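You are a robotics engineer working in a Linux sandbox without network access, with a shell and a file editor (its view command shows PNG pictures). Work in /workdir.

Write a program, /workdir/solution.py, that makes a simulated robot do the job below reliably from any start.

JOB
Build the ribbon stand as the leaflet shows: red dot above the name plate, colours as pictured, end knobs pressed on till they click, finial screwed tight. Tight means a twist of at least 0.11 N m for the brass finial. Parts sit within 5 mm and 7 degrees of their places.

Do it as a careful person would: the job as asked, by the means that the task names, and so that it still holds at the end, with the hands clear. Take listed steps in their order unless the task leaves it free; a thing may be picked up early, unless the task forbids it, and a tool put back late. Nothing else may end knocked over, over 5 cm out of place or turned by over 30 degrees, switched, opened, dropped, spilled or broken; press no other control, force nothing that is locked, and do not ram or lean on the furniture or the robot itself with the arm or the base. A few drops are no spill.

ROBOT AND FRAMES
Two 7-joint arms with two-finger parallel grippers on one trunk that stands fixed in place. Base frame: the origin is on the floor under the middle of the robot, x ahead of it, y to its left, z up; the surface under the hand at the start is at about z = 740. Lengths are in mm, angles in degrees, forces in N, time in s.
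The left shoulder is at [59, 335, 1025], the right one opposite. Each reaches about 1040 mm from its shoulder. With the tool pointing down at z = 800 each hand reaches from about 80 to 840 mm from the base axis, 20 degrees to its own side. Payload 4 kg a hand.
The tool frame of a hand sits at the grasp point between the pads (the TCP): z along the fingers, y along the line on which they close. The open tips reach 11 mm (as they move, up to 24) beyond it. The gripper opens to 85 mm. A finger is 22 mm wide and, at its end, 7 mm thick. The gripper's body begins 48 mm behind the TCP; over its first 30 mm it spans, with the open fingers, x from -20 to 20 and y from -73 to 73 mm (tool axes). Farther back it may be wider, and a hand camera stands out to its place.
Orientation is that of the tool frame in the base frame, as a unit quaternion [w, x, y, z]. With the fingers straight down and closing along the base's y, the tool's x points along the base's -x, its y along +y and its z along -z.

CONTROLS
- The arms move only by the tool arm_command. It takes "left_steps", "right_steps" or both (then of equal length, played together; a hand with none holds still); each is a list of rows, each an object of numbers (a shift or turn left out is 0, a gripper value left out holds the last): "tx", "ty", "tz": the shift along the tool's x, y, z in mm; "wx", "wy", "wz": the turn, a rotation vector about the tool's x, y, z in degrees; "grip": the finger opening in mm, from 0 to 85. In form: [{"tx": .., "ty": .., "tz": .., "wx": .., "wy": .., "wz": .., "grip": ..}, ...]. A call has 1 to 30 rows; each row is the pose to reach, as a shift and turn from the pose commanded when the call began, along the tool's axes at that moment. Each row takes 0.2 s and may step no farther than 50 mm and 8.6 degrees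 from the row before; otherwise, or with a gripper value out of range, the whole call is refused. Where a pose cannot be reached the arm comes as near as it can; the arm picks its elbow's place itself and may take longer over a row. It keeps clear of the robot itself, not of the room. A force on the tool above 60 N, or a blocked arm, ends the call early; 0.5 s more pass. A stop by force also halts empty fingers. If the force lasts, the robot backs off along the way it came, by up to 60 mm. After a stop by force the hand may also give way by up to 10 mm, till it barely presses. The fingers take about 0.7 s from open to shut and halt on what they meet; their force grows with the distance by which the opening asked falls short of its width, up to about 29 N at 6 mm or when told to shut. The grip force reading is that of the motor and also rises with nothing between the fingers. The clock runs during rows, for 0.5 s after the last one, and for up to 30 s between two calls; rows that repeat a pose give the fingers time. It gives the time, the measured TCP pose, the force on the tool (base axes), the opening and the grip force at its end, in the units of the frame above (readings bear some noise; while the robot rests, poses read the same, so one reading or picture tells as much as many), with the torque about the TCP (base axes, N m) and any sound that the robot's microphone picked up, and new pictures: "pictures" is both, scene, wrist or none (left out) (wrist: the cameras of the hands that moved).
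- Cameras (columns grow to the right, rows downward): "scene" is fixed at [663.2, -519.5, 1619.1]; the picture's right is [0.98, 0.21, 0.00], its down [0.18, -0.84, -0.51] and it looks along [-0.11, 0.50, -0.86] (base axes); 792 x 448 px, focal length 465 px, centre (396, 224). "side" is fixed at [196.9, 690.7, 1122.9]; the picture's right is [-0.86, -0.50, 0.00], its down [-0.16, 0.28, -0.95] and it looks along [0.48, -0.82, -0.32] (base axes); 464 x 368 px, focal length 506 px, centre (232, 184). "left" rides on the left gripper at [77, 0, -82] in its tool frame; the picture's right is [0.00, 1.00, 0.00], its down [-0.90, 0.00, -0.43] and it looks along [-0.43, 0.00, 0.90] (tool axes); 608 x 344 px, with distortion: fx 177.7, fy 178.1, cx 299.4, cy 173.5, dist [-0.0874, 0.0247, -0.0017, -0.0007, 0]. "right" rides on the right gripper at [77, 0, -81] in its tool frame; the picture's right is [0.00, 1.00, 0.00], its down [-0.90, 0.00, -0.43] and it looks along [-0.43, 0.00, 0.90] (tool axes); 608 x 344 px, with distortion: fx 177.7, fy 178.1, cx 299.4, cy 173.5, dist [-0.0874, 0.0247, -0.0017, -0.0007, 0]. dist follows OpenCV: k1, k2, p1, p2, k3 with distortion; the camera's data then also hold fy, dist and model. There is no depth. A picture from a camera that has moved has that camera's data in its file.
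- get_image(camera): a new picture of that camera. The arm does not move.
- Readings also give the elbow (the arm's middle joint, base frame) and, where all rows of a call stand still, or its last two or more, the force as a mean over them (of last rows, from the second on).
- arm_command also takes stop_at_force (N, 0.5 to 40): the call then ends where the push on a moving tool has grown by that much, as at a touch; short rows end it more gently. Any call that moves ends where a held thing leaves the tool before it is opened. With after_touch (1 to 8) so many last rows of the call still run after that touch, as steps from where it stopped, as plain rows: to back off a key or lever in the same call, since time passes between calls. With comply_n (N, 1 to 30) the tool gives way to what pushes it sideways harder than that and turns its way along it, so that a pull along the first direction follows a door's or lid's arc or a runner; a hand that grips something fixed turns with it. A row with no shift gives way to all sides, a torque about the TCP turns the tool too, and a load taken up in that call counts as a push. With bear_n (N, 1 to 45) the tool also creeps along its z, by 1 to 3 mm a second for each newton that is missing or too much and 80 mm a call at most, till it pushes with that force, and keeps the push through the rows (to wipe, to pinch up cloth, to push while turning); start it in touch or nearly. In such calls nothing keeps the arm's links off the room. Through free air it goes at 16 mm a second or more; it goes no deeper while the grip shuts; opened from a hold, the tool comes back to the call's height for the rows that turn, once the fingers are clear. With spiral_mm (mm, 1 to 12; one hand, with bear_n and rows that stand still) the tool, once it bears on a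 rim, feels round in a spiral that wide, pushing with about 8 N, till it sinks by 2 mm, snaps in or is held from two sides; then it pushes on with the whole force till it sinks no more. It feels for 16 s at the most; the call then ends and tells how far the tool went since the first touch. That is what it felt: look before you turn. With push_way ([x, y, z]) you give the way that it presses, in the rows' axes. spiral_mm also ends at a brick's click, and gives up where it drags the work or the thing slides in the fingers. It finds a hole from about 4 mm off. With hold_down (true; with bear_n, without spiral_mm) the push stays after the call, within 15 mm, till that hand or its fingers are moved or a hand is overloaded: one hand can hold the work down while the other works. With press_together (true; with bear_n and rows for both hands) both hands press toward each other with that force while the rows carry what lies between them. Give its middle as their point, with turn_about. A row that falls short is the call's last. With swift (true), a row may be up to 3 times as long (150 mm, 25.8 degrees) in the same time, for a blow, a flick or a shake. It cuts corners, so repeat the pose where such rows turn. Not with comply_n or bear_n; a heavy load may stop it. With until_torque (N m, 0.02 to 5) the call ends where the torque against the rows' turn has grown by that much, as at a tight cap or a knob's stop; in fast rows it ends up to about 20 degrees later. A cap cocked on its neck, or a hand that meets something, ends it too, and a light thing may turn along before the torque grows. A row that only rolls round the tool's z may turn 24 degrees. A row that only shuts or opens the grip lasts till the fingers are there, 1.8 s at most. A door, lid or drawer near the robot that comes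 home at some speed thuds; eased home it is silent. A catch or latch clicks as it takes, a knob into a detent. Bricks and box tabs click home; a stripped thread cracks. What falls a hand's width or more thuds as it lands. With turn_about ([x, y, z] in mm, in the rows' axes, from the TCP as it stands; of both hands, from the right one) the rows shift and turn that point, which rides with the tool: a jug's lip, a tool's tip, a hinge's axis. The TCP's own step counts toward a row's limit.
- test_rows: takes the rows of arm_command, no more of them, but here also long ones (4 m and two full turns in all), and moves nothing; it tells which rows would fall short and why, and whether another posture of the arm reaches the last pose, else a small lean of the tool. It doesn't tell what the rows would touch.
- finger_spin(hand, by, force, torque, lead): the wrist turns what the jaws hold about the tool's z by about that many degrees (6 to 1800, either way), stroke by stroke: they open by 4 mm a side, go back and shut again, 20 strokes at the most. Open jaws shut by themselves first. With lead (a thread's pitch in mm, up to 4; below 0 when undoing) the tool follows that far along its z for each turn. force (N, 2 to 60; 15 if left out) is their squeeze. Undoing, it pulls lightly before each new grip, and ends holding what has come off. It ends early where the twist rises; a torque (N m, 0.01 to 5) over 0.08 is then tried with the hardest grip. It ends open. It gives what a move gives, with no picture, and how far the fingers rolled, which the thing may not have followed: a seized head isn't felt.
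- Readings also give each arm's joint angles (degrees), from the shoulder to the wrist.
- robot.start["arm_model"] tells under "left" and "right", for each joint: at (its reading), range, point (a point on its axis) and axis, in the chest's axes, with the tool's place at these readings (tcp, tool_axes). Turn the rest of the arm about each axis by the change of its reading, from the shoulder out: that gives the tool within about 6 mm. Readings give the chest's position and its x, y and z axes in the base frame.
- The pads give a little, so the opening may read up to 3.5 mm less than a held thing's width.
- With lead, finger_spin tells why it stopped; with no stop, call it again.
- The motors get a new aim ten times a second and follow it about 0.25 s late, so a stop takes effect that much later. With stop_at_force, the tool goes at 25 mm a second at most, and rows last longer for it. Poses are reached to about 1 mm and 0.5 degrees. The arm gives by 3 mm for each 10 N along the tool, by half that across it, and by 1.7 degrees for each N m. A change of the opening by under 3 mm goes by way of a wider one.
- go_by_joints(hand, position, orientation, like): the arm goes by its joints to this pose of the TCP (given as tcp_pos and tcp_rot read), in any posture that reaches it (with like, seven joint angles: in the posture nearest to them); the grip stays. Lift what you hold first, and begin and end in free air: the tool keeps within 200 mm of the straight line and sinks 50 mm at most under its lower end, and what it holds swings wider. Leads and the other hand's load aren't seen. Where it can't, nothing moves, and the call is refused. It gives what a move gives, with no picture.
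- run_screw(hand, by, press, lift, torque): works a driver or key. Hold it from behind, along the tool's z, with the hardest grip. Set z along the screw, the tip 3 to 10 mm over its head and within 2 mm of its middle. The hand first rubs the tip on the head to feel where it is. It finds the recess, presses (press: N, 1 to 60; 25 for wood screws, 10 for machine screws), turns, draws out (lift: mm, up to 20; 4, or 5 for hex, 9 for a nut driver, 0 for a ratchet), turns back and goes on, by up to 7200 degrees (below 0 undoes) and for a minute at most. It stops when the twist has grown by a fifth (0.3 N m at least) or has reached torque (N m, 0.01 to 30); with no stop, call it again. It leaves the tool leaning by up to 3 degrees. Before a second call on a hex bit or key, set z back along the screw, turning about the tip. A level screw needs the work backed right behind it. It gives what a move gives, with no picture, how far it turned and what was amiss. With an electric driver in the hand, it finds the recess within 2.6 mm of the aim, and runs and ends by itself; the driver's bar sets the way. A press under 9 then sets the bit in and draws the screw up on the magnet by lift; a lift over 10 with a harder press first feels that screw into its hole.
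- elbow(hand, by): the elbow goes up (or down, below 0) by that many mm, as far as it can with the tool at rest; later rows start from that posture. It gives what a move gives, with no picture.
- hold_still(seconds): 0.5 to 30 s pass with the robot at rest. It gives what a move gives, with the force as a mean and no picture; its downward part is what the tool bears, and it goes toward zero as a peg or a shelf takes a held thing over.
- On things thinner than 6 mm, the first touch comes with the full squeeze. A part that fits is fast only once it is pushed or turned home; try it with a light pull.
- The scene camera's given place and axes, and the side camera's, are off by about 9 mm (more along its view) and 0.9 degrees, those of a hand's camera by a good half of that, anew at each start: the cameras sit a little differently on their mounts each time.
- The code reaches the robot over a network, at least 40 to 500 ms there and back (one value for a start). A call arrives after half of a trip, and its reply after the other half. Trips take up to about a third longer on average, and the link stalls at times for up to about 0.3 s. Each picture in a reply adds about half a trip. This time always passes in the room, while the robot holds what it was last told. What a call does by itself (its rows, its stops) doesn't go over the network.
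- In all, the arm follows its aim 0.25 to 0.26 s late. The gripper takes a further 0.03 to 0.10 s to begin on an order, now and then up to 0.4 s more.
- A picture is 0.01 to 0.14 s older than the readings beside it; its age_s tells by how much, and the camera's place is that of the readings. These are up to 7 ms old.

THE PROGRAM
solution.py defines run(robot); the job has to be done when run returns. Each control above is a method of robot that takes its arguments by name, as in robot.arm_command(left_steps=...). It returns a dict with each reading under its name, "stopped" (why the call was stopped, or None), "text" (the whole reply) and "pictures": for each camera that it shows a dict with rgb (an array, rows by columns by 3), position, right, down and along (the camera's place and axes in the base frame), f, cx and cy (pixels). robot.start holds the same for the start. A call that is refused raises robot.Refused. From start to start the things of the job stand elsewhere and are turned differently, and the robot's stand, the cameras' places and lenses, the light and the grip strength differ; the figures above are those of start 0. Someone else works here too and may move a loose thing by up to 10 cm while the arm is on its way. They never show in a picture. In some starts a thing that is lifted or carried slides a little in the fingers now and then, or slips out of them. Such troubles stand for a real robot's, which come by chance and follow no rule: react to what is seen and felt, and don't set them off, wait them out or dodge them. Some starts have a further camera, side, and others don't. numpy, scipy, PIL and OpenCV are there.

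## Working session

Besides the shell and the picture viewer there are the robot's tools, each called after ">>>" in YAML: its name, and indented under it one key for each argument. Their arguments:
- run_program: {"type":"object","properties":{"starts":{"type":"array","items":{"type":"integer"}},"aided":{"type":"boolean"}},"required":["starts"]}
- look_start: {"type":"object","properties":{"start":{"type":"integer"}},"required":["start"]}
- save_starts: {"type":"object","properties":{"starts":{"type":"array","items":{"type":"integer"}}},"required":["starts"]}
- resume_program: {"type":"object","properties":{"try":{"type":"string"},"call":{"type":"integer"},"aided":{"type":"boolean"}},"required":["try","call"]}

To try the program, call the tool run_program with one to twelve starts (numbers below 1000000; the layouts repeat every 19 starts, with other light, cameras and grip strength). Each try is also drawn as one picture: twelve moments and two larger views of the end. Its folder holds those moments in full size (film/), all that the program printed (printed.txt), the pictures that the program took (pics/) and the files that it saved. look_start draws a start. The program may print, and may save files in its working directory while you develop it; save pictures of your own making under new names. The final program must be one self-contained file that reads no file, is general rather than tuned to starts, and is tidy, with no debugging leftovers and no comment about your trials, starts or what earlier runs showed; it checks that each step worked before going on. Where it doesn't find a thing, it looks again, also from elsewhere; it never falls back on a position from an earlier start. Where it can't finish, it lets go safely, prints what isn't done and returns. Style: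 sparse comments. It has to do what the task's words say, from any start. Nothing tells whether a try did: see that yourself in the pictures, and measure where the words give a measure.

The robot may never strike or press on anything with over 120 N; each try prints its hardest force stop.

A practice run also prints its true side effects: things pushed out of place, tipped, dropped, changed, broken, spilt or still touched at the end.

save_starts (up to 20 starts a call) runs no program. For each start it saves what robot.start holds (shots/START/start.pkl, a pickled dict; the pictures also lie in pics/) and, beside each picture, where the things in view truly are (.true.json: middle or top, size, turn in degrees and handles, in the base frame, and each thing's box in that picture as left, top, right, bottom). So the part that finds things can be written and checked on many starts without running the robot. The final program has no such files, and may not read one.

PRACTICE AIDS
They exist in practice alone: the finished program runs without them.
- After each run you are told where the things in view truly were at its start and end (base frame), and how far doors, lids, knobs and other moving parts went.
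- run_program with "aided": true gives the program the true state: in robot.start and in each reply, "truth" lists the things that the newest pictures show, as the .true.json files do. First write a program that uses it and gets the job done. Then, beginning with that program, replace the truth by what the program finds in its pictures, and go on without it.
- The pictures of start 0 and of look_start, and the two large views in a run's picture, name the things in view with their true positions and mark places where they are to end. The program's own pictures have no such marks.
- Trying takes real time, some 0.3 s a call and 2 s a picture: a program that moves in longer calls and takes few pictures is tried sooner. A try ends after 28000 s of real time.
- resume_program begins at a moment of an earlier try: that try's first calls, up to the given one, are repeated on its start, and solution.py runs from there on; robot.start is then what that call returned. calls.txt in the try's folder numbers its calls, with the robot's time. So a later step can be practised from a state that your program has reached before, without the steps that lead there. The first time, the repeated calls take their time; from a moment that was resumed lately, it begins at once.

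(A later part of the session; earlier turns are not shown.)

>>> run_program:
  starts: [0,1,3,4,5,6,7,8,11,12,14,16]
  aided: true

```text
start 0: the program ran to its end; ended at 99 s after 42 calls; force stops 0; side effects: ribbon foot is still touched; picture: runs/011_start0/film.png
truly, at the start (base frame, mm): iron foot middle [617.0, -41.0, 761.0], turned -46.0 degrees; wooden post middle [702.0, 268.0, 848.0], turned -84.0 degrees; spool arm middle [555.0, 180.0, 789.0], turned -84.0 degrees; small red ribbon spool middle [630.0, -207.0, 755.0], turned -127.0 degrees; spool arm middle [563.0, 110.0, 789.0], turned -84.0 degrees; small gold ribbon spool middle [762.0, -311.0, 755.0], turned 128.0 degrees; spool arm middle [625.0, 188.0, 789.0], turned -84.0 degrees; small blue ribbon spool middle [413.0, -325.0, 755.0], turned -138.0 degrees; spool arm middle [633.0, 118.0, 789.0], turned -84.0 degrees; small pink ribbon spool middle [650.0, -323.0, 755.0], turned -168.0 degrees; brass finial middle [570.0, -298.0, 758.0], turned -49.0 degrees; end knob middle [438.0, 162.0, 750.0], turned 93.0 degrees; end knob middle [466.0, -107.0, 750.0], turned -163.0 degrees; end knob middle [462.0, 73.0, 750.0], turned -70.0 degrees; end knob middle [403.0, -120.0, 750.0], turned -132.0 degrees; arm holder middle [594.0, 149.0, 755.0], turned -84.0 degrees
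truly, at the end (base frame, mm): iron foot middle [593.0, -36.0, 763.0], turned 0.0 degrees; wooden post middle [702.0, 268.0, 848.0], turned -84.0 degrees; spool arm middle [555.0, 180.0, 789.0], turned -84.0 degrees; small red ribbon spool middle [630.0, -207.0, 755.0], turned -127.0 degrees; spool arm middle [563.0, 110.0, 789.0], turned -84.0 degrees; small gold ribbon spool middle [762.0, -311.0, 755.0], turned 128.0 degrees; spool arm middle [625.0, 188.0, 789.0], turned -84.0 degrees; small blue ribbon spool middle [413.0, -325.0, 755.0], turned -138.0 degrees; spool arm middle [633.0, 118.0, 789.0], turned -84.0 degrees; small pink ribbon spool middle [650.0, -323.0, 755.0], turned -168.0 degrees; brass finial middle [570.0, -298.0, 758.0], turned -49.0 degrees; end knob middle [438.0, 162.0, 750.0], turned 93.0 degrees; end knob middle [466.0, -107.0, 750.0], turned -163.0 degrees; end knob middle [462.0, 73.0, 750.0], turned -70.0 degrees; end knob middle [403.0, -120.0, 750.0], turned -132.0 degrees; arm holder middle [594.0, 149.0, 755.0], turned -84.0 degrees
At the foot: the left hand did not get through (stopped in row 11 (left hand): the arm was blocked; the commanded pose is now the measured one).
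At the foot: the left hand did not get through (stopped in row 9 (left hand): the arm was blocked; the commanded pose is now the measured one).
At the foot: the left hand did not get through (stopped in row 5 (left hand): the arm was blocked; the commanded pose is now the measured one).
At the foot: the left hand did not get through (stopped in row 5 (left hand): the arm was blocked; the commanded pose is now the measured one).
At the foot: the left hand did not get through (stopped in row 5 (left hand): the arm was blocked; the commanded pose is now the measured one).
While leaving: the left hand did not get through (stopped in row 5 (left hand): the arm was blocked; the commanded pose is now the measured one).
Not done: foot, post, finial, arm for the pink spool, arm for the blue spool, arm for the gold spool, arm for the red spool, red spool, gold spool, blue spool, pink spool, knob for the red spool, knob for the gold spool, knob for the blue spool, knob for the pink spool.
calls 42 clock 99 cpu 9

start 1: the program ran to its end; ended at 1106 s after 395 calls; force stops 0; side effects: none; picture: runs/011_start1/film.png
truly, at the start (base frame, mm): iron foot middle [519.0, 66.0, 761.0], turned 133.0 degrees; wooden post middle [596.0, 388.0, 848.0], turned 37.0 degrees; spool arm middle [441.0, 328.0, 789.0], turned -92.0 degrees; small red ribbon spool middle [465.0, -102.0, 755.0], turned -83.0 degrees; spool arm middle [438.0, 258.0, 789.0], turned -92.0 degrees; small gold ribbon spool middle [626.0, -360.0, 755.0], turned -28.0 degrees; spool arm middle [511.0, 325.0, 789.0], turned -92.0 degrees; small blue ribbon spool middle [426.0, -283.0, 755.0], turned 123.0 degrees; spool arm middle [508.0, 255.0, 789.0], turned -92.0 degrees; small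 pink ribbon spool middle [343.0, -99.0, 755.0], turned 41.0 degrees; brass finial middle [573.0, -201.0, 758.0], turned 76.0 degrees; end knob middle [393.0, 166.0, 750.0], turned 4.0 degrees; end knob middle [571.0, 257.0, 750.0], turned 49.0 degrees; end knob middle [331.0, 212.0, 750.0], turned 51.0 degrees; end knob middle [610.0, -63.0, 750.0], turned -171.0 degrees; arm holder middle [475.0, 292.0, 755.0], turned -92.0 degrees
truly, at the end (base frame, mm): iron foot middle [519.0, 65.0, 761.0], turned 90.0 degrees; wooden post middle [518.0, 65.0, 860.0], turned 90.0 degrees; spool arm middle [518.0, 96.0, 933.0], turned -9.0 degrees; small red ribbon spool middle [518.0, 28.0, 818.0], turned -6.0 degrees; spool arm middle [518.0, 34.0, 897.0], turned -179.0 degrees; small gold ribbon spool middle [518.0, 102.0, 854.0], turned -174.0 degrees; spool arm middle [518.0, 97.0, 855.0], turned -170.0 degrees; small blue ribbon spool middle [518.0, 28.0, 896.0], turned 2.0 degrees; spool arm middle [519.0, 34.0, 819.0], turned -179.0 degrees; small pink ribbon spool middle [518.0, 102.0, 932.0], turned 174.0 degrees; brass finial middle [518.0, 65.0, 975.0], turned -178.0 degrees; end knob middle [518.0, -7.0, 896.0], turned 176.0 degrees; end knob middle [518.0, 138.0, 932.0], turned 3.0 degrees; end knob middle [518.0, 138.0, 854.0], turned 165.0 degrees; end knob middle [519.0, -7.0, 818.0], turned 0.0 degrees; arm holder middle [475.0, 292.0, 755.0], turned -93.0 degrees
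The ribbon stand is built.
calls 395 clock 1106 cpu 34

start 3: the program ran to its end; ended at 1159 s after 380 calls; force stops 0; side effects: none; picture: runs/011_start3/film.png
truly, at the start (base frame, mm): iron foot middle [525.0, 1.0, 761.0], turned 89.0 degrees; wooden post middle [327.0, 150.0, 848.0], turned 112.0 degrees; spool arm middle [421.0, 227.0, 789.0], turned -83.0 degrees; small red ribbon spool middle [300.0, -246.0, 755.0], turned -86.0 degrees; spool arm middle [430.0, 158.0, 789.0], turned -83.0 degrees; small gold ribbon spool middle [587.0, -513.0, 755.0], turned -171.0 degrees; spool arm middle [490.0, 237.0, 789.0], turned -83.0 degrees; small blue ribbon spool middle [565.0, -270.0, 755.0], turned 87.0 degrees; spool arm middle [499.0, 167.0, 789.0], turned -83.0 degrees; small pink ribbon spool middle [501.0, -431.0, 755.0], turned -156.0 degrees; brass finial middle [421.0, -383.0, 758.0], turned -133.0 degrees; end knob middle [330.0, 82.0, 750.0], turned 42.0 degrees; end knob middle [378.0, 17.0, 750.0], turned -60.0 degrees; end knob middle [371.0, -199.0, 750.0], turned 153.0 degrees; end knob middle [445.0, -211.0, 750.0], turned 130.0 degrees; arm holder middle [460.0, 197.0, 755.0], turned -83.0 degrees
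truly, at the end (base frame, mm): iron foot middle [525.0, 1.0, 761.0], turned 89.0 degrees; wooden post middle [525.0, 1.0, 860.0], turned 90.0 degrees; spool arm middle [525.0, 33.0, 933.0], turned -20.0 degrees; small red ribbon spool middle [525.0, -38.0, 818.0], turned -1.0 degrees; spool arm middle [525.0, -31.0, 897.0], turned -180.0 degrees; small gold ribbon spool middle [525.0, 38.0, 854.0], turned 1.0 degrees; spool arm middle [525.0, 32.0, 855.0], turned -3.0 degrees; small blue ribbon spool middle [525.0, -36.0, 896.0], turned 8.0 degrees; spool arm middle [525.0, -31.0, 819.0], turned 180.0 degrees; small pink ribbon spool middle [525.0, 37.0, 932.0], turned 0.0 degrees; brass finial middle [525.0, 1.0, 975.0], turned 46.0 degrees; end knob middle [525.0, 73.0, 854.0], turned 125.0 degrees; end knob middle [525.0, 74.0, 932.0], turned -179.0 degrees; end knob middle [524.0, -72.0, 818.0], turned 6.0 degrees; end knob middle [525.0, -72.0, 896.0], turned 4.0 degrees
At the blue spool: the blue spool was not between the fingers.
The ribbon stand is built.
calls 380 clock 1158 cpu 38

start 4: the program ran to its end; ended at 1151 s after 381 calls; force stops 0; side effects: none; picture: runs/011_start4/film.png
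truly, at the start (base frame, mm): iron foot middle [580.0, 35.0, 761.0], turned -133.0 degrees; wooden post middle [437.0, 343.0, 848.0], turned -14.0 degrees; spool arm middle [475.0, 245.0, 789.0], turned -95.0 degrees; small red ribbon spool middle [489.0, -400.0, 755.0], turned -107.0 degrees; spool arm middle [469.0, 175.0, 789.0], turned -95.0 degrees; small gold ribbon spool middle [766.0, -283.0, 755.0], turned 85.0 degrees; spool arm middle [545.0, 239.0, 789.0], turned -95.0 degrees; small blue ribbon spool middle [539.0, -257.0, 755.0], turned -155.0 degrees; spool arm middle [539.0, 170.0, 789.0], turned -95.0 degrees; small pink ribbon spool middle [458.0, -148.0, 755.0], turned 29.0 degrees; brass finial middle [581.0, -122.0, 758.0], turned 126.0 degrees; end knob middle [626.0, 251.0, 750.0], turned -84.0 degrees; end knob middle [376.0, 79.0, 750.0], turned -94.0 degrees; end knob middle [415.0, 2.0, 750.0], turned 154.0 degrees; end knob middle [681.0, -228.0, 750.0], turned 35.0 degrees; arm holder middle [507.0, 207.0, 755.0], turned -95.0 degrees
truly, at the end (base frame, mm): iron foot middle [524.0, 0.0, 761.0], turned -90.0 degrees; wooden post middle [524.0, 0.0, 860.0], turned -90.0 degrees; spool arm middle [524.0, 31.0, 897.0], turned -10.0 degrees; small red ribbon spool middle [525.0, 36.0, 818.0], turned -6.0 degrees; spool arm middle [524.0, -31.0, 933.0], turned -180.0 degrees; small gold ribbon spool middle [524.0, -37.0, 854.0], turned 6.0 degrees; small blue ribbon spool middle [524.0, 36.0, 896.0], turned 2.0 degrees; spool arm middle [524.0, -32.0, 855.0], turned -180.0 degrees; small pink ribbon spool middle [525.0, -37.0, 932.0], turned 179.0 degrees; brass finial middle [524.0, 0.0, 975.0], turned 141.0 degrees; end knob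 middle [524.0, 72.0, 896.0], turned 0.0 degrees; end knob middle [525.0, 72.0, 818.0], turned -178.0 degrees; end knob middle [524.0, -73.0, 932.0], turned -10.0 degrees; end knob middle [525.0, -73.0, 854.0], turned 178.0 degrees
At the foot: the foot is not where it was.
The ribbon stand is built.
calls 381 clock 1151 cpu 38

start 5: the program ran to its end; ended at 1085 s after 367 calls; force stops 0; side effects: none; picture: runs/011_start5/film.png
truly, at the start (base frame, mm): iron foot middle [467.0, -5.0, 761.0], turned -3.0 degrees; wooden post middle [624.0, -1.0, 848.0], turned 158.0 degrees; spool arm middle [306.0, 192.0, 789.0], turned -74.0 degrees; small red ribbon spool middle [440.0, -199.0, 755.0], turned -148.0 degrees; spool arm middle [324.0, 125.0, 789.0], turned -74.0 degrees; small gold ribbon spool middle [573.0, -383.0, 755.0], turned 145.0 degrees; spool arm middle [373.0, 211.0, 789.0], turned -74.0 degrees; small blue ribbon spool middle [529.0, -116.0, 755.0], turned -85.0 degrees; spool arm middle [392.0, 144.0, 789.0], turned -74.0 degrees; small pink ribbon spool middle [363.0, -320.0, 755.0], turned -9.0 degrees; brass finial middle [334.0, -81.0, 758.0], turned -121.0 degrees; end knob middle [462.0, 156.0, 750.0], turned 127.0 degrees; end knob middle [334.0, 43.0, 750.0], turned -73.0 degrees; end knob middle [329.0, -12.0, 750.0], turned -90.0 degrees; end knob middle [404.0, -106.0, 750.0], turned -104.0 degrees; arm holder middle [349.0, 168.0, 755.0], turned -74.0 degrees
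truly, at the end (base frame, mm): iron foot middle [488.0, 16.0, 761.0], turned -90.0 degrees; wooden post middle [488.0, 16.0, 860.0], turned -90.0 degrees; spool arm middle [488.0, 48.0, 897.0], turned -180.0 degrees; small red ribbon spool middle [488.0, 53.0, 818.0], turned 1.0 degrees; spool arm middle [488.0, -16.0, 933.0], turned 180.0 degrees; small gold ribbon spool middle [488.0, -22.0, 854.0], turned 1.0 degrees; spool arm middle [488.0, 48.0, 819.0], turned -178.0 degrees; small blue ribbon spool middle [488.0, 52.0, 896.0], turned 3.0 degrees; spool arm middle [488.0, -16.0, 855.0], turned -180.0 degrees; small pink ribbon spool middle [362.0, -322.0, 755.0], turned -11.0 degrees; brass finial middle [488.0, 16.0, 975.0], turned -135.0 degrees; end knob middle [462.0, 156.0, 750.0], turned 127.0 degrees; end knob middle [334.0, 43.0, 750.0], turned -73.0 degrees; end knob middle [329.0, -12.0, 750.0], turned -90.0 degrees; end knob middle [404.0, -106.0, 750.0], turned -104.0 degrees
At the pink spool: the pink spool slipped out of the fingers.
At the pink spool: the pink spool is not where it was.
At the pink spool: the pink spool is not where it was.
At the pink spool: the pink spool is not where it was.
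At the pink spool: the pink spool is not where it was.
Not done: pink spool, knob for the red spool, knob for the gold spool, knob for the blue spool, knob for the pink spool.
calls 367 clock 1085 cpu 37

start 6: the program ran to its end; ended at 1090 s after 417 calls; force stops 0; side effects: ribbon arm is still touched; picture: runs/011_start6/film.png
truly, at the start (base frame, mm): iron foot middle [467.0, 35.0, 761.0], turned 1.0 degrees; wooden post middle [539.0, 374.0, 848.0], turned 86.0 degrees; spool arm middle [381.0, 321.0, 789.0], turned -85.0 degrees; small red ribbon spool middle [448.0, -204.0, 755.0], turned 101.0 degrees; spool arm middle [387.0, 252.0, 789.0], turned -85.0 degrees; small gold ribbon spool middle [619.0, -21.0, 755.0], turned -74.0 degrees; spool arm middle [450.0, 328.0, 789.0], turned -85.0 degrees; small blue ribbon spool middle [652.0, -166.0, 755.0], turned -142.0 degrees; spool arm middle [457.0, 258.0, 789.0], turned -85.0 degrees; small pink ribbon spool middle [586.0, -342.0, 755.0], turned -142.0 degrees; brass finial middle [478.0, -120.0, 758.0], turned -97.0 degrees; end knob middle [392.0, 410.0, 750.0], turned -165.0 degrees; end knob middle [623.0, 209.0, 750.0], turned -100.0 degrees; end knob middle [459.0, 126.0, 750.0], turned -87.0 degrees; end knob middle [528.0, -116.0, 750.0], turned -179.0 degrees; arm holder middle [419.0, 290.0, 755.0], turned -85.0 degrees
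truly, at the end (base frame, mm): iron foot middle [508.0, 17.0, 761.0], turned 90.0 degrees; wooden post middle [508.0, 17.0, 860.0], turned 90.0 degrees; spool arm middle [508.0, 54.0, 933.0], turned -11.0 degrees; small red ribbon spool middle [448.0, -204.0, 755.0], turned 101.0 degrees; spool arm middle [507.0, -19.0, 897.0], turned 179.0 degrees; small gold ribbon spool middle [619.0, -21.0, 755.0], turned -74.0 degrees; spool arm middle [508.0, 51.0, 855.0], turned -10.0 degrees; small blue ribbon spool middle [652.0, -166.0, 755.0], turned -142.0 degrees; spool arm middle [539.0, 149.0, 841.0], turned -90.0 degrees; small pink ribbon spool middle [586.0, -342.0, 755.0], turned -142.0 degrees; brass finial middle [508.0, 17.0, 975.0], turned -93.0 degrees; end knob middle [392.0, 410.0, 750.0], turned -165.0 degrees; end knob middle [623.0, 209.0, 750.0], turned -100.0 degrees; end knob middle [459.0, 126.0, 750.0], turned -87.0 degrees; end knob middle [528.0, -116.0, 750.0], turned -179.0 degrees; arm holder middle [419.0, 290.0, 755.0], turned -85.0 degrees
At the finial: the finial is not where it was.
At the arm for the gold spool: the arm for the gold spool does not go on.
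At the arm for the gold spool: the arm for the gold spool does not go on.
At the arm for the gold spool: the arm did not stay on.
At the arm for the gold spool: the arm was not between the fingers.
At the arm for the gold spool: the left hand did not get through (out of reach).
While leaving: the left hand did not get through (out of reach).
Not done: arm for the gold spool, arm for the red spool, red spool, gold spool, blue spool, pink spool, knob for the red spool, knob for the gold spool, knob for the blue spool, knob for the pink spool.
calls 417 clock 1090 cpu 36

start 7: the program ran to its end; ended at 1152 s after 368 calls; force stops 0; side effects: none; picture: runs/011_start7/film.png
truly, at the start (base frame, mm): iron foot middle [581.0, 153.0, 761.0], turned -84.0 degrees; wooden post middle [404.0, 46.0, 848.0], turned 121.0 degrees; spool arm middle [392.0, 313.0, 789.0], turned -81.0 degrees; small red ribbon spool middle [516.0, -383.0, 755.0], turned -61.0 degrees; spool arm middle [404.0, 244.0, 789.0], turned -81.0 degrees; small gold ribbon spool middle [619.0, -367.0, 755.0], turned 45.0 degrees; spool arm middle [461.0, 325.0, 789.0], turned -81.0 degrees; small blue ribbon spool middle [469.0, -252.0, 755.0], turned -14.0 degrees; spool arm middle [473.0, 256.0, 789.0], turned -81.0 degrees; small pink ribbon spool middle [516.0, -31.0, 755.0], turned -79.0 degrees; brass finial middle [602.0, -239.0, 758.0], turned 148.0 degrees; end knob middle [497.0, 399.0, 750.0], turned 67.0 degrees; end knob middle [337.0, 100.0, 750.0], turned -116.0 degrees; end knob middle [295.0, 45.0, 750.0], turned -23.0 degrees; end knob middle [287.0, -93.0, 750.0], turned -128.0 degrees; arm holder middle [432.0, 284.0, 755.0], turned -81.0 degrees
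truly, at the end (base frame, mm): iron foot middle [581.0, 114.0, 761.0], turned -90.0 degrees; wooden post middle [581.0, 114.0, 860.0], turned -90.0 degrees; spool arm middle [581.0, 145.0, 897.0], turned -171.0 degrees; small red ribbon spool middle [581.0, 152.0, 818.0], turned -84.0 degrees; spool arm middle [581.0, 83.0, 933.0], turned -179.0 degrees; small gold ribbon spool middle [581.0, 76.0, 854.0], turned 174.0 degrees; spool arm middle [581.0, 145.0, 819.0], turned -10.0 degrees; small blue ribbon spool middle [581.0, 150.0, 896.0], turned 180.0 degrees; spool arm middle [581.0, 83.0, 855.0], turned -170.0 degrees; small pink ribbon spool middle [581.0, 77.0, 932.0], turned -19.0 degrees; brass finial middle [581.0, 114.0, 975.0], turned 150.0 degrees; end knob middle [581.0, 187.0, 818.0], turned 178.0 degrees; end knob middle [581.0, 187.0, 896.0], turned -175.0 degrees; end knob middle [581.0, 41.0, 932.0], turned -175.0 degrees; end knob middle [581.0, 41.0, 854.0], turned 0.0 degrees; arm holder middle [432.0, 284.0, 755.0], turned -81.0 degrees
The ribbon stand is built.
calls 368 clock 1152 cpu 32

start 8: the program ran to its end; ended at 373 s after 135 calls; force stops 0; side effects: none; picture: runs/011_start8/film.png
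truly, at the start (base frame, mm): iron foot middle [432.0, -142.0, 761.0], turned 80.0 degrees; wooden post middle [357.0, 140.0, 848.0], turned 30.0 degrees; spool arm middle [455.0, 316.0, 789.0], turned -57.0 degrees; small red ribbon spool middle [561.0, -117.0, 755.0], turned 152.0 degrees; spool arm middle [493.0, 257.0, 789.0], turned -57.0 degrees; small gold ribbon spool middle [598.0, -344.0, 755.0], turned -174.0 degrees; spool arm middle [514.0, 354.0, 789.0], turned -57.0 degrees; small blue ribbon spool middle [590.0, -11.0, 755.0], turned 100.0 degrees; spool arm middle [552.0, 296.0, 789.0], turned -57.0 degrees; small pink ribbon spool middle [387.0, -340.0, 755.0], turned 147.0 degrees; brass finial middle [547.0, -258.0, 758.0], turned -102.0 degrees; end knob middle [361.0, 200.0, 750.0], turned 84.0 degrees; end knob middle [542.0, 63.0, 750.0], turned 25.0 degrees; end knob middle [491.0, 128.0, 750.0], turned -69.0 degrees; end knob middle [430.0, 8.0, 750.0], turned 95.0 degrees; arm holder middle [504.0, 306.0, 755.0], turned -57.0 degrees
truly, at the end (base frame, mm): iron foot middle [432.0, -142.0, 761.0], turned 80.0 degrees; wooden post middle [433.0, -142.0, 860.0], turned 80.0 degrees; spool arm middle [455.0, 316.0, 789.0], turned -57.0 degrees; small red ribbon spool middle [561.0, -117.0, 755.0], turned 152.0 degrees; spool arm middle [493.0, 257.0, 789.0], turned -57.0 degrees; small gold ribbon spool middle [598.0, -344.0, 755.0], turned -174.0 degrees; spool arm middle [514.0, 354.0, 789.0], turned -57.0 degrees; small blue ribbon spool middle [590.0, -11.0, 755.0], turned 100.0 degrees; spool arm middle [552.0, 296.0, 789.0], turned -57.0 degrees; small pink ribbon spool middle [387.0, -340.0, 755.0], turned 147.0 degrees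; brass finial middle [493.0, -258.0, 758.0], turned -85.0 degrees; end knob middle [361.0, 200.0, 750.0], turned 84.0 degrees; end knob middle [542.0, 63.0, 750.0], turned 25.0 degrees; end knob middle [491.0, 128.0, 750.0], turned -69.0 degrees; end knob middle [430.0, 8.0, 750.0], turned 95.0 degrees; arm holder middle [504.0, 306.0, 755.0], turned -57.0 degrees
At the finial: the finial is not where it was.
At the finial: the finial is not where it was.
At the finial: the finial is not where it was.
At the finial: the finial is not where it was.
At the finial: the finial is not where it was.
Not done: finial, arm for the pink spool, arm for the blue spool, arm for the gold spool, arm for the red spool, red spool, gold spool, blue spool, pink spool, knob for the red spool, knob for the gold spool, knob for the blue spool, knob for the pink spool.
calls 135 clock 372 cpu 24

start 11: the program ran to its end; ended at 965 s after 329 calls; force stops 0; side effects: none; picture: runs/011_start11/film.png
truly, at the start (base frame, mm): iron foot middle [530.0, 13.0, 761.0], turned 96.0 degrees; wooden post middle [542.0, 184.0, 848.0], turned -51.0 degrees; spool arm middle [332.0, 109.0, 789.0], turned -88.0 degrees; small red ribbon spool middle [639.0, -401.0, 755.0], turned 171.0 degrees; spool arm middle [334.0, 39.0, 789.0], turned -88.0 degrees; small gold ribbon spool middle [400.0, -150.0, 755.0], turned -12.0 degrees; spool arm middle [402.0, 111.0, 789.0], turned -88.0 degrees; small blue ribbon spool middle [527.0, -231.0, 755.0], turned -4.0 degrees; spool arm middle [404.0, 41.0, 789.0], turned -88.0 degrees; small pink ribbon spool middle [524.0, -383.0, 755.0], turned -120.0 degrees; brass finial middle [314.0, -366.0, 758.0], turned 15.0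 degrees; end knob middle [245.0, 102.0, 750.0], turned -6.0 degrees; end knob middle [425.0, -65.0, 750.0], turned 81.0 degrees; end knob middle [278.0, -159.0, 750.0], turned -126.0 degrees; end knob middle [368.0, -226.0, 750.0], turned 162.0 degrees; arm holder middle [368.0, 75.0, 755.0], turned -88.0 degrees
truly, at the end (base frame, mm): iron foot middle [530.0, 13.0, 761.0], turned 96.0 degrees; wooden post middle [530.0, 13.0, 860.0], turned 96.0 degrees; spool arm middle [527.0, 44.0, 933.0], turned -174.0 degrees; small red ribbon spool middle [534.0, -24.0, 818.0], turned 4.0 degrees; spool arm middle [533.0, -18.0, 897.0], turned 5.0 degrees; small gold ribbon spool middle [526.0, 50.0, 854.0], turned -175.0 degrees; spool arm middle [527.0, 44.0, 855.0], turned -165.0 degrees; small blue ribbon spool middle [533.0, -24.0, 896.0], turned -175.0 degrees; spool arm middle [533.0, -18.0, 819.0], turned -4.0 degrees; small pink ribbon spool middle [526.0, 49.0, 932.0], turned 5.0 degrees; brass finial middle [530.0, 13.0, 975.0], turned 5.0 degrees; end knob middle [523.0, 85.0, 854.0], turned 167.0 degrees; end knob middle [523.0, 85.0, 932.0], turned -174.0 degrees; end knob middle [537.0, -59.0, 896.0], turned 6.0 degrees; end knob middle [537.0, -59.0, 818.0], turned 8.0 degrees
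The ribbon stand is built.
calls 329 clock 965 cpu 31

start 12: the program ran to its end; ended at 1105 s after 380 calls; force stops 0; side effects: none; picture: runs/011_start12/film.png
truly, at the start (base frame, mm): iron foot middle [440.0, 118.0, 761.0], turned -88.0 degrees; wooden post middle [660.0, 353.0, 848.0], turned -33.0 degrees; spool arm middle [343.0, 366.0, 789.0], turned -76.0 degrees; small red ribbon spool middle [693.0, -281.0, 755.0], turned -52.0 degrees; spool arm middle [360.0, 299.0, 789.0], turned -76.0 degrees; small gold ribbon spool middle [510.0, -202.0, 755.0], turned 117.0 degrees; spool arm middle [410.0, 384.0, 789.0], turned -76.0 degrees; small blue ribbon spool middle [611.0, 164.0, 755.0], turned -133.0 degrees; spool arm middle [428.0, 316.0, 789.0], turned -76.0 degrees; small pink ribbon spool middle [419.0, -196.0, 755.0], turned -120.0 degrees; brass finial middle [512.0, -34.0, 758.0], turned -48.0 degrees; end knob middle [325.0, 151.0, 750.0], turned 151.0 degrees; end knob middle [337.0, 97.0, 750.0], turned -97.0 degrees; end knob middle [408.0, -68.0, 750.0], turned -60.0 degrees; end knob middle [531.0, -101.0, 750.0], turned 101.0 degrees; arm holder middle [385.0, 341.0, 755.0], turned -76.0 degrees
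truly, at the end (base frame, mm): iron foot middle [440.0, 118.0, 761.0], turned -88.0 degrees; wooden post middle [440.0, 117.0, 860.0], turned -88.0 degrees; spool arm middle [439.0, 148.0, 897.0], turned -8.0 degrees; small red ribbon spool middle [438.0, 155.0, 818.0], turned -94.0 degrees; spool arm middle [441.0, 86.0, 933.0], turned -178.0 degrees; small gold ribbon spool middle [441.0, 80.0, 854.0], turned 176.0 degrees; spool arm middle [439.0, 149.0, 819.0], turned -168.0 degrees; small blue ribbon spool middle [439.0, 154.0, 896.0], turned 0.0 degrees; spool arm middle [441.0, 86.0, 855.0], turned -178.0 degrees; small pink ribbon spool middle [441.0, 81.0, 932.0], turned 0.0 degrees; brass finial middle [440.0, 117.0, 975.0], turned -16.0 degrees; end knob middle [437.0, 190.0, 818.0], turned 2.0 degrees; end knob middle [438.0, 190.0, 896.0], turned -174.0 degrees; end knob middle [442.0, 45.0, 854.0], turned -6.0 degrees; end knob middle [442.0, 45.0, 932.0], turned 162.0 degrees; arm holder middle [385.0, 341.0, 755.0], turned -75.0 degrees
At the arm for the blue spool: the left hand did not get through (out of reach).
At the arm for the red spool: the left hand did not get through (out of reach).
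At the red spool: the red spool is not where it was.
The ribbon stand is built.
calls 380 clock 1105 cpu 39

start 14: the program ran to its end; ended at 1125 s after 397 calls; force stops 0; side effects: none; picture: runs/011_start14/film.png
truly, at the start (base frame, mm): iron foot middle [447.0, 47.0, 761.0], turned 105.0 degrees; wooden post middle [590.0, 286.0, 848.0], turned -84.0 degrees; spool arm middle [325.0, 254.0, 789.0], turned -72.0 degrees; small red ribbon spool middle [302.0, -320.0, 755.0], turned -1.0 degrees; spool arm middle [346.0, 188.0, 789.0], turned -72.0 degrees; small gold ribbon spool middle [540.0, -438.0, 755.0], turned -174.0 degrees; spool arm middle [391.0, 276.0, 789.0], turned -72.0 degrees; small blue ribbon spool middle [428.0, -130.0, 755.0], turned -125.0 degrees; spool arm middle [413.0, 209.0, 789.0], turned -72.0 degrees; small pink ribbon spool middle [460.0, -236.0, 755.0], turned -174.0 degrees; brass finial middle [366.0, -335.0, 758.0], turned 171.0 degrees; end knob middle [256.0, 172.0, 750.0], turned 36.0 degrees; end knob middle [332.0, 125.0, 750.0], turned -20.0 degrees; end knob middle [274.0, 58.0, 750.0], turned -132.0 degrees; end knob middle [341.0, -165.0, 750.0], turned 104.0 degrees; arm holder middle [369.0, 232.0, 755.0], turned -72.0 degrees
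truly, at the end (base frame, mm): iron foot middle [447.0, 47.0, 761.0], turned 105.0 degrees; wooden post middle [447.0, 47.0, 860.0], turned 105.0 degrees; spool arm middle [439.0, 77.0, 933.0], turned -165.0 degrees; small red ribbon spool middle [456.0, 11.0, 818.0], turned -164.0 degrees; spool arm middle [454.0, 17.0, 897.0], turned -165.0 degrees; small gold ribbon spool middle [437.0, 83.0, 854.0], turned 15.0 degrees; spool arm middle [438.0, 77.0, 855.0], turned -163.0 degrees; small blue ribbon spool middle [456.0, 10.0, 896.0], turned 13.0 degrees; spool arm middle [454.0, 17.0, 819.0], turned -166.0 degrees; small pink ribbon spool middle [437.0, 82.0, 932.0], turned 13.0 degrees; brass finial middle [447.0, 47.0, 975.0], turned -68.0 degrees; end knob middle [427.0, 117.0, 854.0], turned 18.0 degrees; end knob middle [428.0, 117.0, 932.0], turned -165.0 degrees; end knob middle [465.0, -23.0, 896.0], turned 14.0 degrees; end knob middle [465.0, -24.0, 818.0], turned -173.0 degrees; arm holder middle [368.0, 233.0, 755.0], turned -72.0 degrees
At the arm for the blue spool: the arm is not where it was.
The ribbon stand is built.
calls 397 clock 1125 cpu 38

start 16: the program ran to its end; ended at 999 s after 337 calls; force stops 0; side effects: none; picture: runs/011_start16/film.png
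truly, at the start (base frame, mm): iron foot middle [597.0, -23.0, 761.0], turned 97.0 degrees; wooden post middle [784.0, 253.0, 848.0], turned 77.0 degrees; spool arm middle [523.0, 334.0, 789.0], turned -79.0 degrees; small red ribbon spool middle [466.0, -374.0, 755.0], turned 113.0 degrees; spool arm middle [537.0, 266.0, 789.0], turned -79.0 degrees; small gold ribbon spool middle [623.0, -164.0, 755.0], turned 8.0 degrees; spool arm middle [592.0, 348.0, 789.0], turned -79.0 degrees; small blue ribbon spool middle [607.0, -272.0, 755.0], turned 72.0 degrees; spool arm middle [606.0, 279.0, 789.0], turned -79.0 degrees; small pink ribbon spool middle [483.0, -250.0, 755.0], turned -75.0 degrees; brass finial middle [650.0, -380.0, 758.0], turned -130.0 degrees; end knob middle [463.0, 401.0, 750.0], turned -117.0 degrees; end knob middle [404.0, 28.0, 750.0], turned -83.0 degrees; end knob middle [473.0, -132.0, 750.0], turned 93.0 degrees; end knob middle [707.0, -50.0, 750.0], turned -127.0 degrees; arm holder middle [564.0, 307.0, 755.0], turned -79.0 degrees
truly, at the end (base frame, mm): iron foot middle [597.0, -23.0, 761.0], turned 97.0 degrees; wooden post middle [598.0, -23.0, 860.0], turned 97.0 degrees; spool arm middle [594.0, 8.0, 933.0], turned -3.0 degrees; small red ribbon spool middle [602.0, -59.0, 818.0], turned 13.0 degrees; spool arm middle [601.0, -53.0, 897.0], turned -164.0 degrees; small gold ribbon spool middle [593.0, 13.0, 854.0], turned 1.0 degrees; spool arm middle [594.0, 8.0, 855.0], turned -3.0 degrees; small blue ribbon spool middle [602.0, -59.0, 896.0], turned 165.0 degrees; spool arm middle [601.0, -54.0, 819.0], turned -172.0 degrees; small pink ribbon spool middle [594.0, 14.0, 932.0], turned -169.0 degrees; brass finial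 middle [598.0, -23.0, 975.0], turned 163.0 degrees; end knob middle [589.0, 50.0, 854.0], turned 4.0 degrees; end knob middle [606.0, -95.0, 896.0], turned 2.0 degrees; end knob middle [606.0, -95.0, 818.0], turned 176.0 degrees; end knob middle [589.0, 50.0, 932.0], turned 4.0 degrees; arm holder middle [565.0, 306.0, 755.0], turned -79.0 degrees
The ribbon stand is built.
calls 337 clock 999 cpu 32
```

```bash
cd /workdir; python3 ev.py 011 | cut -c1-150 | sed 's/TROUBLE the/!/' | awk '/^011/{n=0} {if(n++<12)print}'
```

```text
011_start0
   slide  foot left grip 0  37 87.4 load ERR [-0.1 -0.6 -0. ] yaw -46.0/-46.1 tilt 0/3.7
   37 87.4 ! left hand did not get through (stopped in row 11 (left hand): the arm was blocked; the commanded pose is now the measured one)
   38 90.4 ! left hand did not get through (stopped in row 9 (left hand): the arm was blocked; the commanded pose is now the measured one)
   39 92.6 ! left hand did not get through (stopped in row 5 (left hand): the arm was blocked; the commanded pose is now the measured one)
   40 94.8 ! left hand did not get through (stopped in row 5 (left hand): the arm was blocked; the commanded pose is now the measured one)
   41 97.0 ! left hand did not get through (stopped in row 5 (left hand): the arm was blocked; the commanded pose is now the measured one)
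   42 99.2 ! left hand did not get through (stopped in row 5 (left hand): the arm was blocked; the commanded pose is now the measured one)
011_start1
   moved 53 117.0 wooden post [596. 388. 848.] [595. 388. 913.] yaw 38.0 tilt 0
   moved 54 120.9 wooden post [595. 388. 913.] [516.  65. 916.] yaw 90.0 tilt 0
   moved 58 126.9 wooden post [516.  65. 916.] [519.  65. 896.] yaw 90.0 tilt 0
   moved 59 129.4 wooden post [519.  65. 896.] [519.  66. 886.] yaw 90.0 tilt 0
   moved 60 134.0 wooden post [519.  66. 886.] [519.  66. 860.] yaw 90.0 tilt 0
   moved 109 425.2 brass finial [519.  65. 975.] [519.  58. 976.] yaw -178.0 tilt 2
   moved 110 426.6 brass finial [519.  58. 976.] [519.  66. 975.] yaw -178.0 tilt 0
   moved 128 474.1 spool arm  [518. 104. 933.] yaw -18.0 tilt 94
   moved 128 474.1 brass finial [519.  66. 975.] [517.  73. 976.] yaw -178.0 tilt 2
   moved 129 475.5 brass finial [517.  73. 976.] [519.  65. 975.] yaw -178.0 tilt 0
   moved 147 521.6 spool arm  [519.  33. 897.] yaw -178.0 tilt 92
011_start11
   moved 38 91.3 wooden post [541. 184. 914.] [529.  12. 916.] yaw 96.0 tilt 0
   moved 42 99.3 wooden post [529.  12. 916.] [529.  13. 895.] yaw 96.0 tilt 0
   moved 43 105.4 wooden post [529.  13. 895.] [530.  13. 860.] yaw 96.0 tilt 0
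   moved 88 385.3 brass finial [530.  13. 975.] [531.   6. 976.] yaw 5.0 tilt 2
   moved 89 386.5 brass finial [531.   6. 976.] [530.  13. 975.] yaw 5.0 tilt 0
   moved 110 437.6 brass finial [530.  13. 975.] [529.  19. 976.] yaw 5.0 tilt 2
   moved 111 438.8 brass finial [529.  19. 976.] [530.  13. 975.] yaw 5.0 tilt 0
   moved 130 484.9 spool arm  [534. -21. 897.] yaw 5.0 tilt 93
   moved 193 639.0 brass finial [530.  13. 975.] [531.   7. 976.] yaw 5.0 tilt 2
   moved 194 640.6 brass finial [531.   7. 976.] [530.  13. 975.] yaw 5.0 tilt 0
   moved 218 699.9 small gold ribbon spool [526.  46. 856.] [526.  53. 853.] yaw -175.0 tilt 94
011_start12
   moved 37 88.6 wooden post [660. 353. 848.] [659. 352. 913.] yaw -33.0 tilt 0
   moved 38 92.8 wooden post [659. 352. 913.] [441. 116. 916.] yaw -89.0 tilt 0
   moved 42 101.0 wooden post [441. 116. 916.] [442. 116. 894.] yaw -88.0 tilt 0
   moved 43 103.3 wooden post [442. 116. 894.] [441. 117. 887.] yaw -88.0 tilt 0
   moved 45 107.3 wooden post [441. 117. 887.] [440. 116. 914.] yaw -88.0 tilt 0
   moved 49 110.7 wooden post [440. 116. 914.] [441. 117. 895.] yaw -88.0 tilt 0
   moved 50 116.8 wooden post [441. 117. 895.] [441. 117. 860.] yaw -88.0 tilt 0
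   moved 94 380.9 brass finial [440. 117. 975.] [440. 124. 976.] yaw -16.0 tilt 2
   moved 95 382.2 brass finial [440. 124. 976.] [440. 117. 975.] yaw -16.0 tilt 0
   moved 125 458.6 brass finial [440. 117. 975.] [440. 111. 976.] yaw -16.0 tilt 2
   moved 126 460.1 brass finial [440. 111. 976.] [440. 118. 975.] yaw -16.0 tilt 0
011_start14
   moved 37 90.3 wooden post [590. 286. 848.] [591. 287. 912.] yaw -84.0 tilt 0
   moved 38 96.4 wooden post [591. 287. 912.] [447.  46. 916.] yaw 106.0 tilt 0
   moved 43 107.5 wooden post [447.  46. 916.] [446.  45. 898.] yaw 106.0 tilt 0
   moved 44 113.8 wooden post [446.  45. 898.] [448.  46. 860.] yaw 105.0 tilt 1
   moved 98 420.2 brass finial [447.  47. 981.] [446.  47. 975.] yaw -68.0 tilt 0
   moved 105 432.6 brass finial [446.  47. 975.] [449.  40. 976.] yaw -68.0 tilt 2
   moved 107 436.4 brass finial [449.  40. 976.] [447.  47. 975.] yaw -68.0 tilt 0
   moved 112 443.5 brass finial [447.  47. 975.] [449.  40. 976.] yaw -68.0 tilt 2
   moved 114 447.2 brass finial [449.  40. 976.] [447.  47. 975.] yaw -68.0 tilt 0
   moved 154 546.1 brass finial [447.  47. 975.] [446.  54. 976.] yaw -68.0 tilt 2
   moved 155 547.3 brass finial [446.  54. 976.] [447.  47. 975.] yaw -68.0 tilt 0
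011_start16
   moved 92 394.9 brass finial [598. -23. 975.] [598. -30. 976.] yaw 163.0 tilt 2
   moved 93 396.1 brass finial [598. -30. 976.] [598. -23. 975.] yaw 163.0 tilt 0
   moved 112 444.0 brass finial [598. -23. 975.] [598. -15. 976.] yaw 163.0 tilt 2
   moved 113 445.2 brass finial [598. -15. 976.] [598. -23. 975.] yaw 162.0 tilt 0
   moved 131 488.4 spool arm  [602. -58. 897.] yaw -156.0 tilt 94
   moved 131 488.4 brass finial [598. -23. 975.] [598. -29. 976.] yaw 163.0 tilt 2
   moved 133 493.0 brass finial [598. -29. 976.] [598. -23. 975.] yaw 162.0 tilt 0
   moved 138 503.6 brass finial [598. -23. 975.] [598. -29. 976.] yaw 163.0 tilt 2
   moved 139 504.9 brass finial [598. -29. 976.] [598. -23. 975.] yaw 163.0 tilt 0
   moved 158 552.8 spool arm  [594.  11. 855.] yaw -6.0 tilt 93
   moved 158 552.8 brass finial [598. -23. 975.] [597. -17. 976.] yaw 163.0 tilt 2
011_start3
   moved 36 101.8 wooden post [327. 150. 848.] [326. 151. 913.] yaw 112.0 tilt 0
   moved 37 105.8 wooden post [326. 151. 913.] [525.  -1. 915.] yaw 90.0 tilt 0
   moved 41 115.4 wooden post [525.  -1. 915.] [524.   0. 895.] yaw 90.0 tilt 0
   moved 42 121.7 wooden post [524.   0. 895.] [524.   1. 860.] yaw 90.0 tilt 0
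   moved 90 413.9 brass finial [525.   1. 975.] [525.  -6. 976.] yaw 46.0 tilt 2
   moved 92 420.4 brass finial [525.  -6. 976.] [525.   1. 975.] yaw 46.0 tilt 0
   moved 97 432.1 brass finial [525.   1. 975.] [525.  -6. 976.] yaw 46.0 tilt 2
   moved 98 433.7 brass finial [525.  -6. 976.] [525.   1. 975.] yaw 46.0 tilt 0
   moved 116 481.4 brass finial [525.   1. 975.] [525.   8. 976.] yaw 46.0 tilt 2
   moved 118 485.7 brass finial [525.   8. 976.] [525.   0. 975.] yaw 46.0 tilt 0
   moved 123 497.0 brass finial [525.   0. 975.] [526.   6. 976.] yaw 46.0 tilt 2
011_start4
   moved 31 79.8 iron foot [580.  35. 761.] [552. -21. 761.] yaw -134.0 tilt 0
   moved 32 79.8 iron foot [552. -21. 761.] [543. -40. 761.] yaw -134.0 tilt 0
   moved 65 158.1 wooden post [437. 343. 848.] [437. 342. 913.] yaw -14.0 tilt 0
   moved 66 163.5 wooden post [437. 342. 913.] [525.  -1. 915.] yaw -90.0 tilt 0
   moved 71 173.8 wooden post [525.  -1. 915.] [523.   0. 895.] yaw -91.0 tilt 0
   moved 72 180.1 wooden post [523.   0. 895.] [524.   0. 860.] yaw -91.0 tilt 0
   moved 118 458.9 brass finial [524.   0. 981.] [524.   7. 976.] yaw 141.0 tilt 2
   moved 119 460.2 brass finial [524.   7. 976.] [524.   0. 975.] yaw 141.0 tilt 0
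   moved 137 508.2 brass finial [524.   0. 975.] [523.  -7. 976.] yaw 141.0 tilt 2
   moved 138 509.7 brass finial [523.  -7. 976.] [524.   0. 975.] yaw 141.0 tilt 0
   moved 156 560.5 spool arm  [523.  37. 897.] yaw -15.0 tilt 93
011_start5
   moved 53 124.2 wooden post [624.  -1. 848.] [624.  -1. 914.] yaw 158.0 tilt 0
   moved 54 129.0 wooden post [624.  -1. 914.] [487.  17. 914.] yaw -91.0 tilt 0
   moved 110 449.8 brass finial [488.  16. 975.] [487.  23. 976.] yaw -135.0 tilt 2
   moved 111 451.2 brass finial [487.  23. 976.] [488.  15. 975.] yaw -135.0 tilt 0
   moved 131 501.2 brass finial [488.  15. 975.] [486.   9. 976.] yaw -135.0 tilt 2
   moved 133 506.0 brass finial [486.   9. 976.] [488.  16. 975.] yaw -135.0 tilt 0
   moved 138 515.1 brass finial [488.  16. 975.] [488.   9. 976.] yaw -135.0 tilt 2
   moved 140 519.9 brass finial [488.   9. 976.] [488.  16. 975.] yaw -135.0 tilt 0
   moved 145 531.0 brass finial [488.  16. 975.] [487.   9. 976.] yaw -135.0 tilt 2
   moved 146 532.5 brass finial [487.   9. 976.] [488.  16. 975.] yaw -135.0 tilt 0
   moved 172 594.3 spool arm  [488.  48. 897.] yaw 179.0 tilt 92
011_start6
   moved 52 116.8 wooden post [539. 374. 848.] [538. 374. 913.] yaw 86.0 tilt 0
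   moved 53 120.9 wooden post [538. 374. 913.] [507.  16. 916.] yaw 90.0 tilt 0
   moved 58 130.3 wooden post [507.  16. 916.] [507.  16. 896.] yaw 90.0 tilt 0
   moved 59 136.4 wooden post [507.  16. 896.] [508.  17. 860.] yaw 90.0 tilt 0
   moved 66 152.7 brass finial [ 478. -120.  758.] [ 428. -105.  758.] yaw -110.0 tilt 1
   moved 68 156.8 brass finial [ 428. -105.  758.] [392. -93. 758.] yaw -107.0 tilt 0
   moved 115 441.4 brass finial [508.  17. 975.] [507.  11. 976.] yaw -93.0 tilt 2
   moved 117 446.1 brass finial [507.  11. 976.] [508.  17. 975.] yaw -93.0 tilt 0
   moved 122 454.5 brass finial [508.  17. 975.] [508.  11. 976.] yaw -93.0 tilt 2
   moved 124 460.0 brass finial [508.  11. 976.] [507.  17. 975.] yaw -93.0 tilt 0
   moved 129 468.3 brass finial [507.  17. 975.] [507.  10. 976.] yaw -93.0 tilt 2
011_start7
   moved 52 127.3 wooden post [404.  46. 848.] [403.  46. 913.] yaw 121.0 tilt 0
   moved 53 133.2 wooden post [403.  46. 913.] [581. 114. 915.] yaw -91.0 tilt 0
   moved 57 141.4 wooden post [581. 114. 915.] [581. 114. 896.] yaw -91.0 tilt 0
   moved 58 148.0 wooden post [581. 114. 896.] [582. 114. 860.] yaw -91.0 tilt 0
   moved 107 453.6 brass finial [581. 114. 975.] [581. 121. 976.] yaw 150.0 tilt 2
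   moved 109 458.2 brass finial [581. 121. 976.] [581. 114. 975.] yaw 150.0 tilt 0
   moved 114 467.0 brass finial [581. 114. 975.] [581. 121. 976.] yaw 150.0 tilt 2
   moved 116 471.5 brass finial [581. 121. 976.] [581. 114. 975.] yaw 150.0 tilt 0
   moved 121 480.2 brass finial [581. 114. 975.] [581. 121. 976.] yaw 150.0 tilt 2
   moved 123 484.7 brass finial [581. 121. 976.] [581. 114. 975.] yaw 150.0 tilt 0
   moved 128 497.1 brass finial [581. 114. 975.] [582. 121. 976.] yaw 150.0 tilt 2
011_start8
   moved 36 92.8 wooden post [357. 140. 848.] [358. 140. 914.] yaw 30.0 tilt 0
   moved 37 98.0 wooden post [358. 140. 914.] [ 431. -144.  914.] yaw 81.0 tilt 0
   moved 41 107.6 wooden post [ 431. -144.  914.] [ 431. -141.  895.] yaw 80.0 tilt 0
   moved 42 113.8 wooden post [ 431. -141.  895.] [ 432. -142.  860.] yaw 80.0 tilt 0
   moved 49 132.0 brass finial [ 547. -258.  758.] [ 504. -258.  758.] yaw -90.0 tilt 1
   moved 50 132.0 brass finial [ 504. -258.  758.] [ 493. -258.  758.] yaw -85.0 tilt 0
   50 132.0 ! finial is not where it was
   72 195.3 ! finial is not where it was
   92 250.7 ! finial is not where it was
   113 307.6 ! finial is not where it was
   133 363.2 ! finial is not where it was
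```

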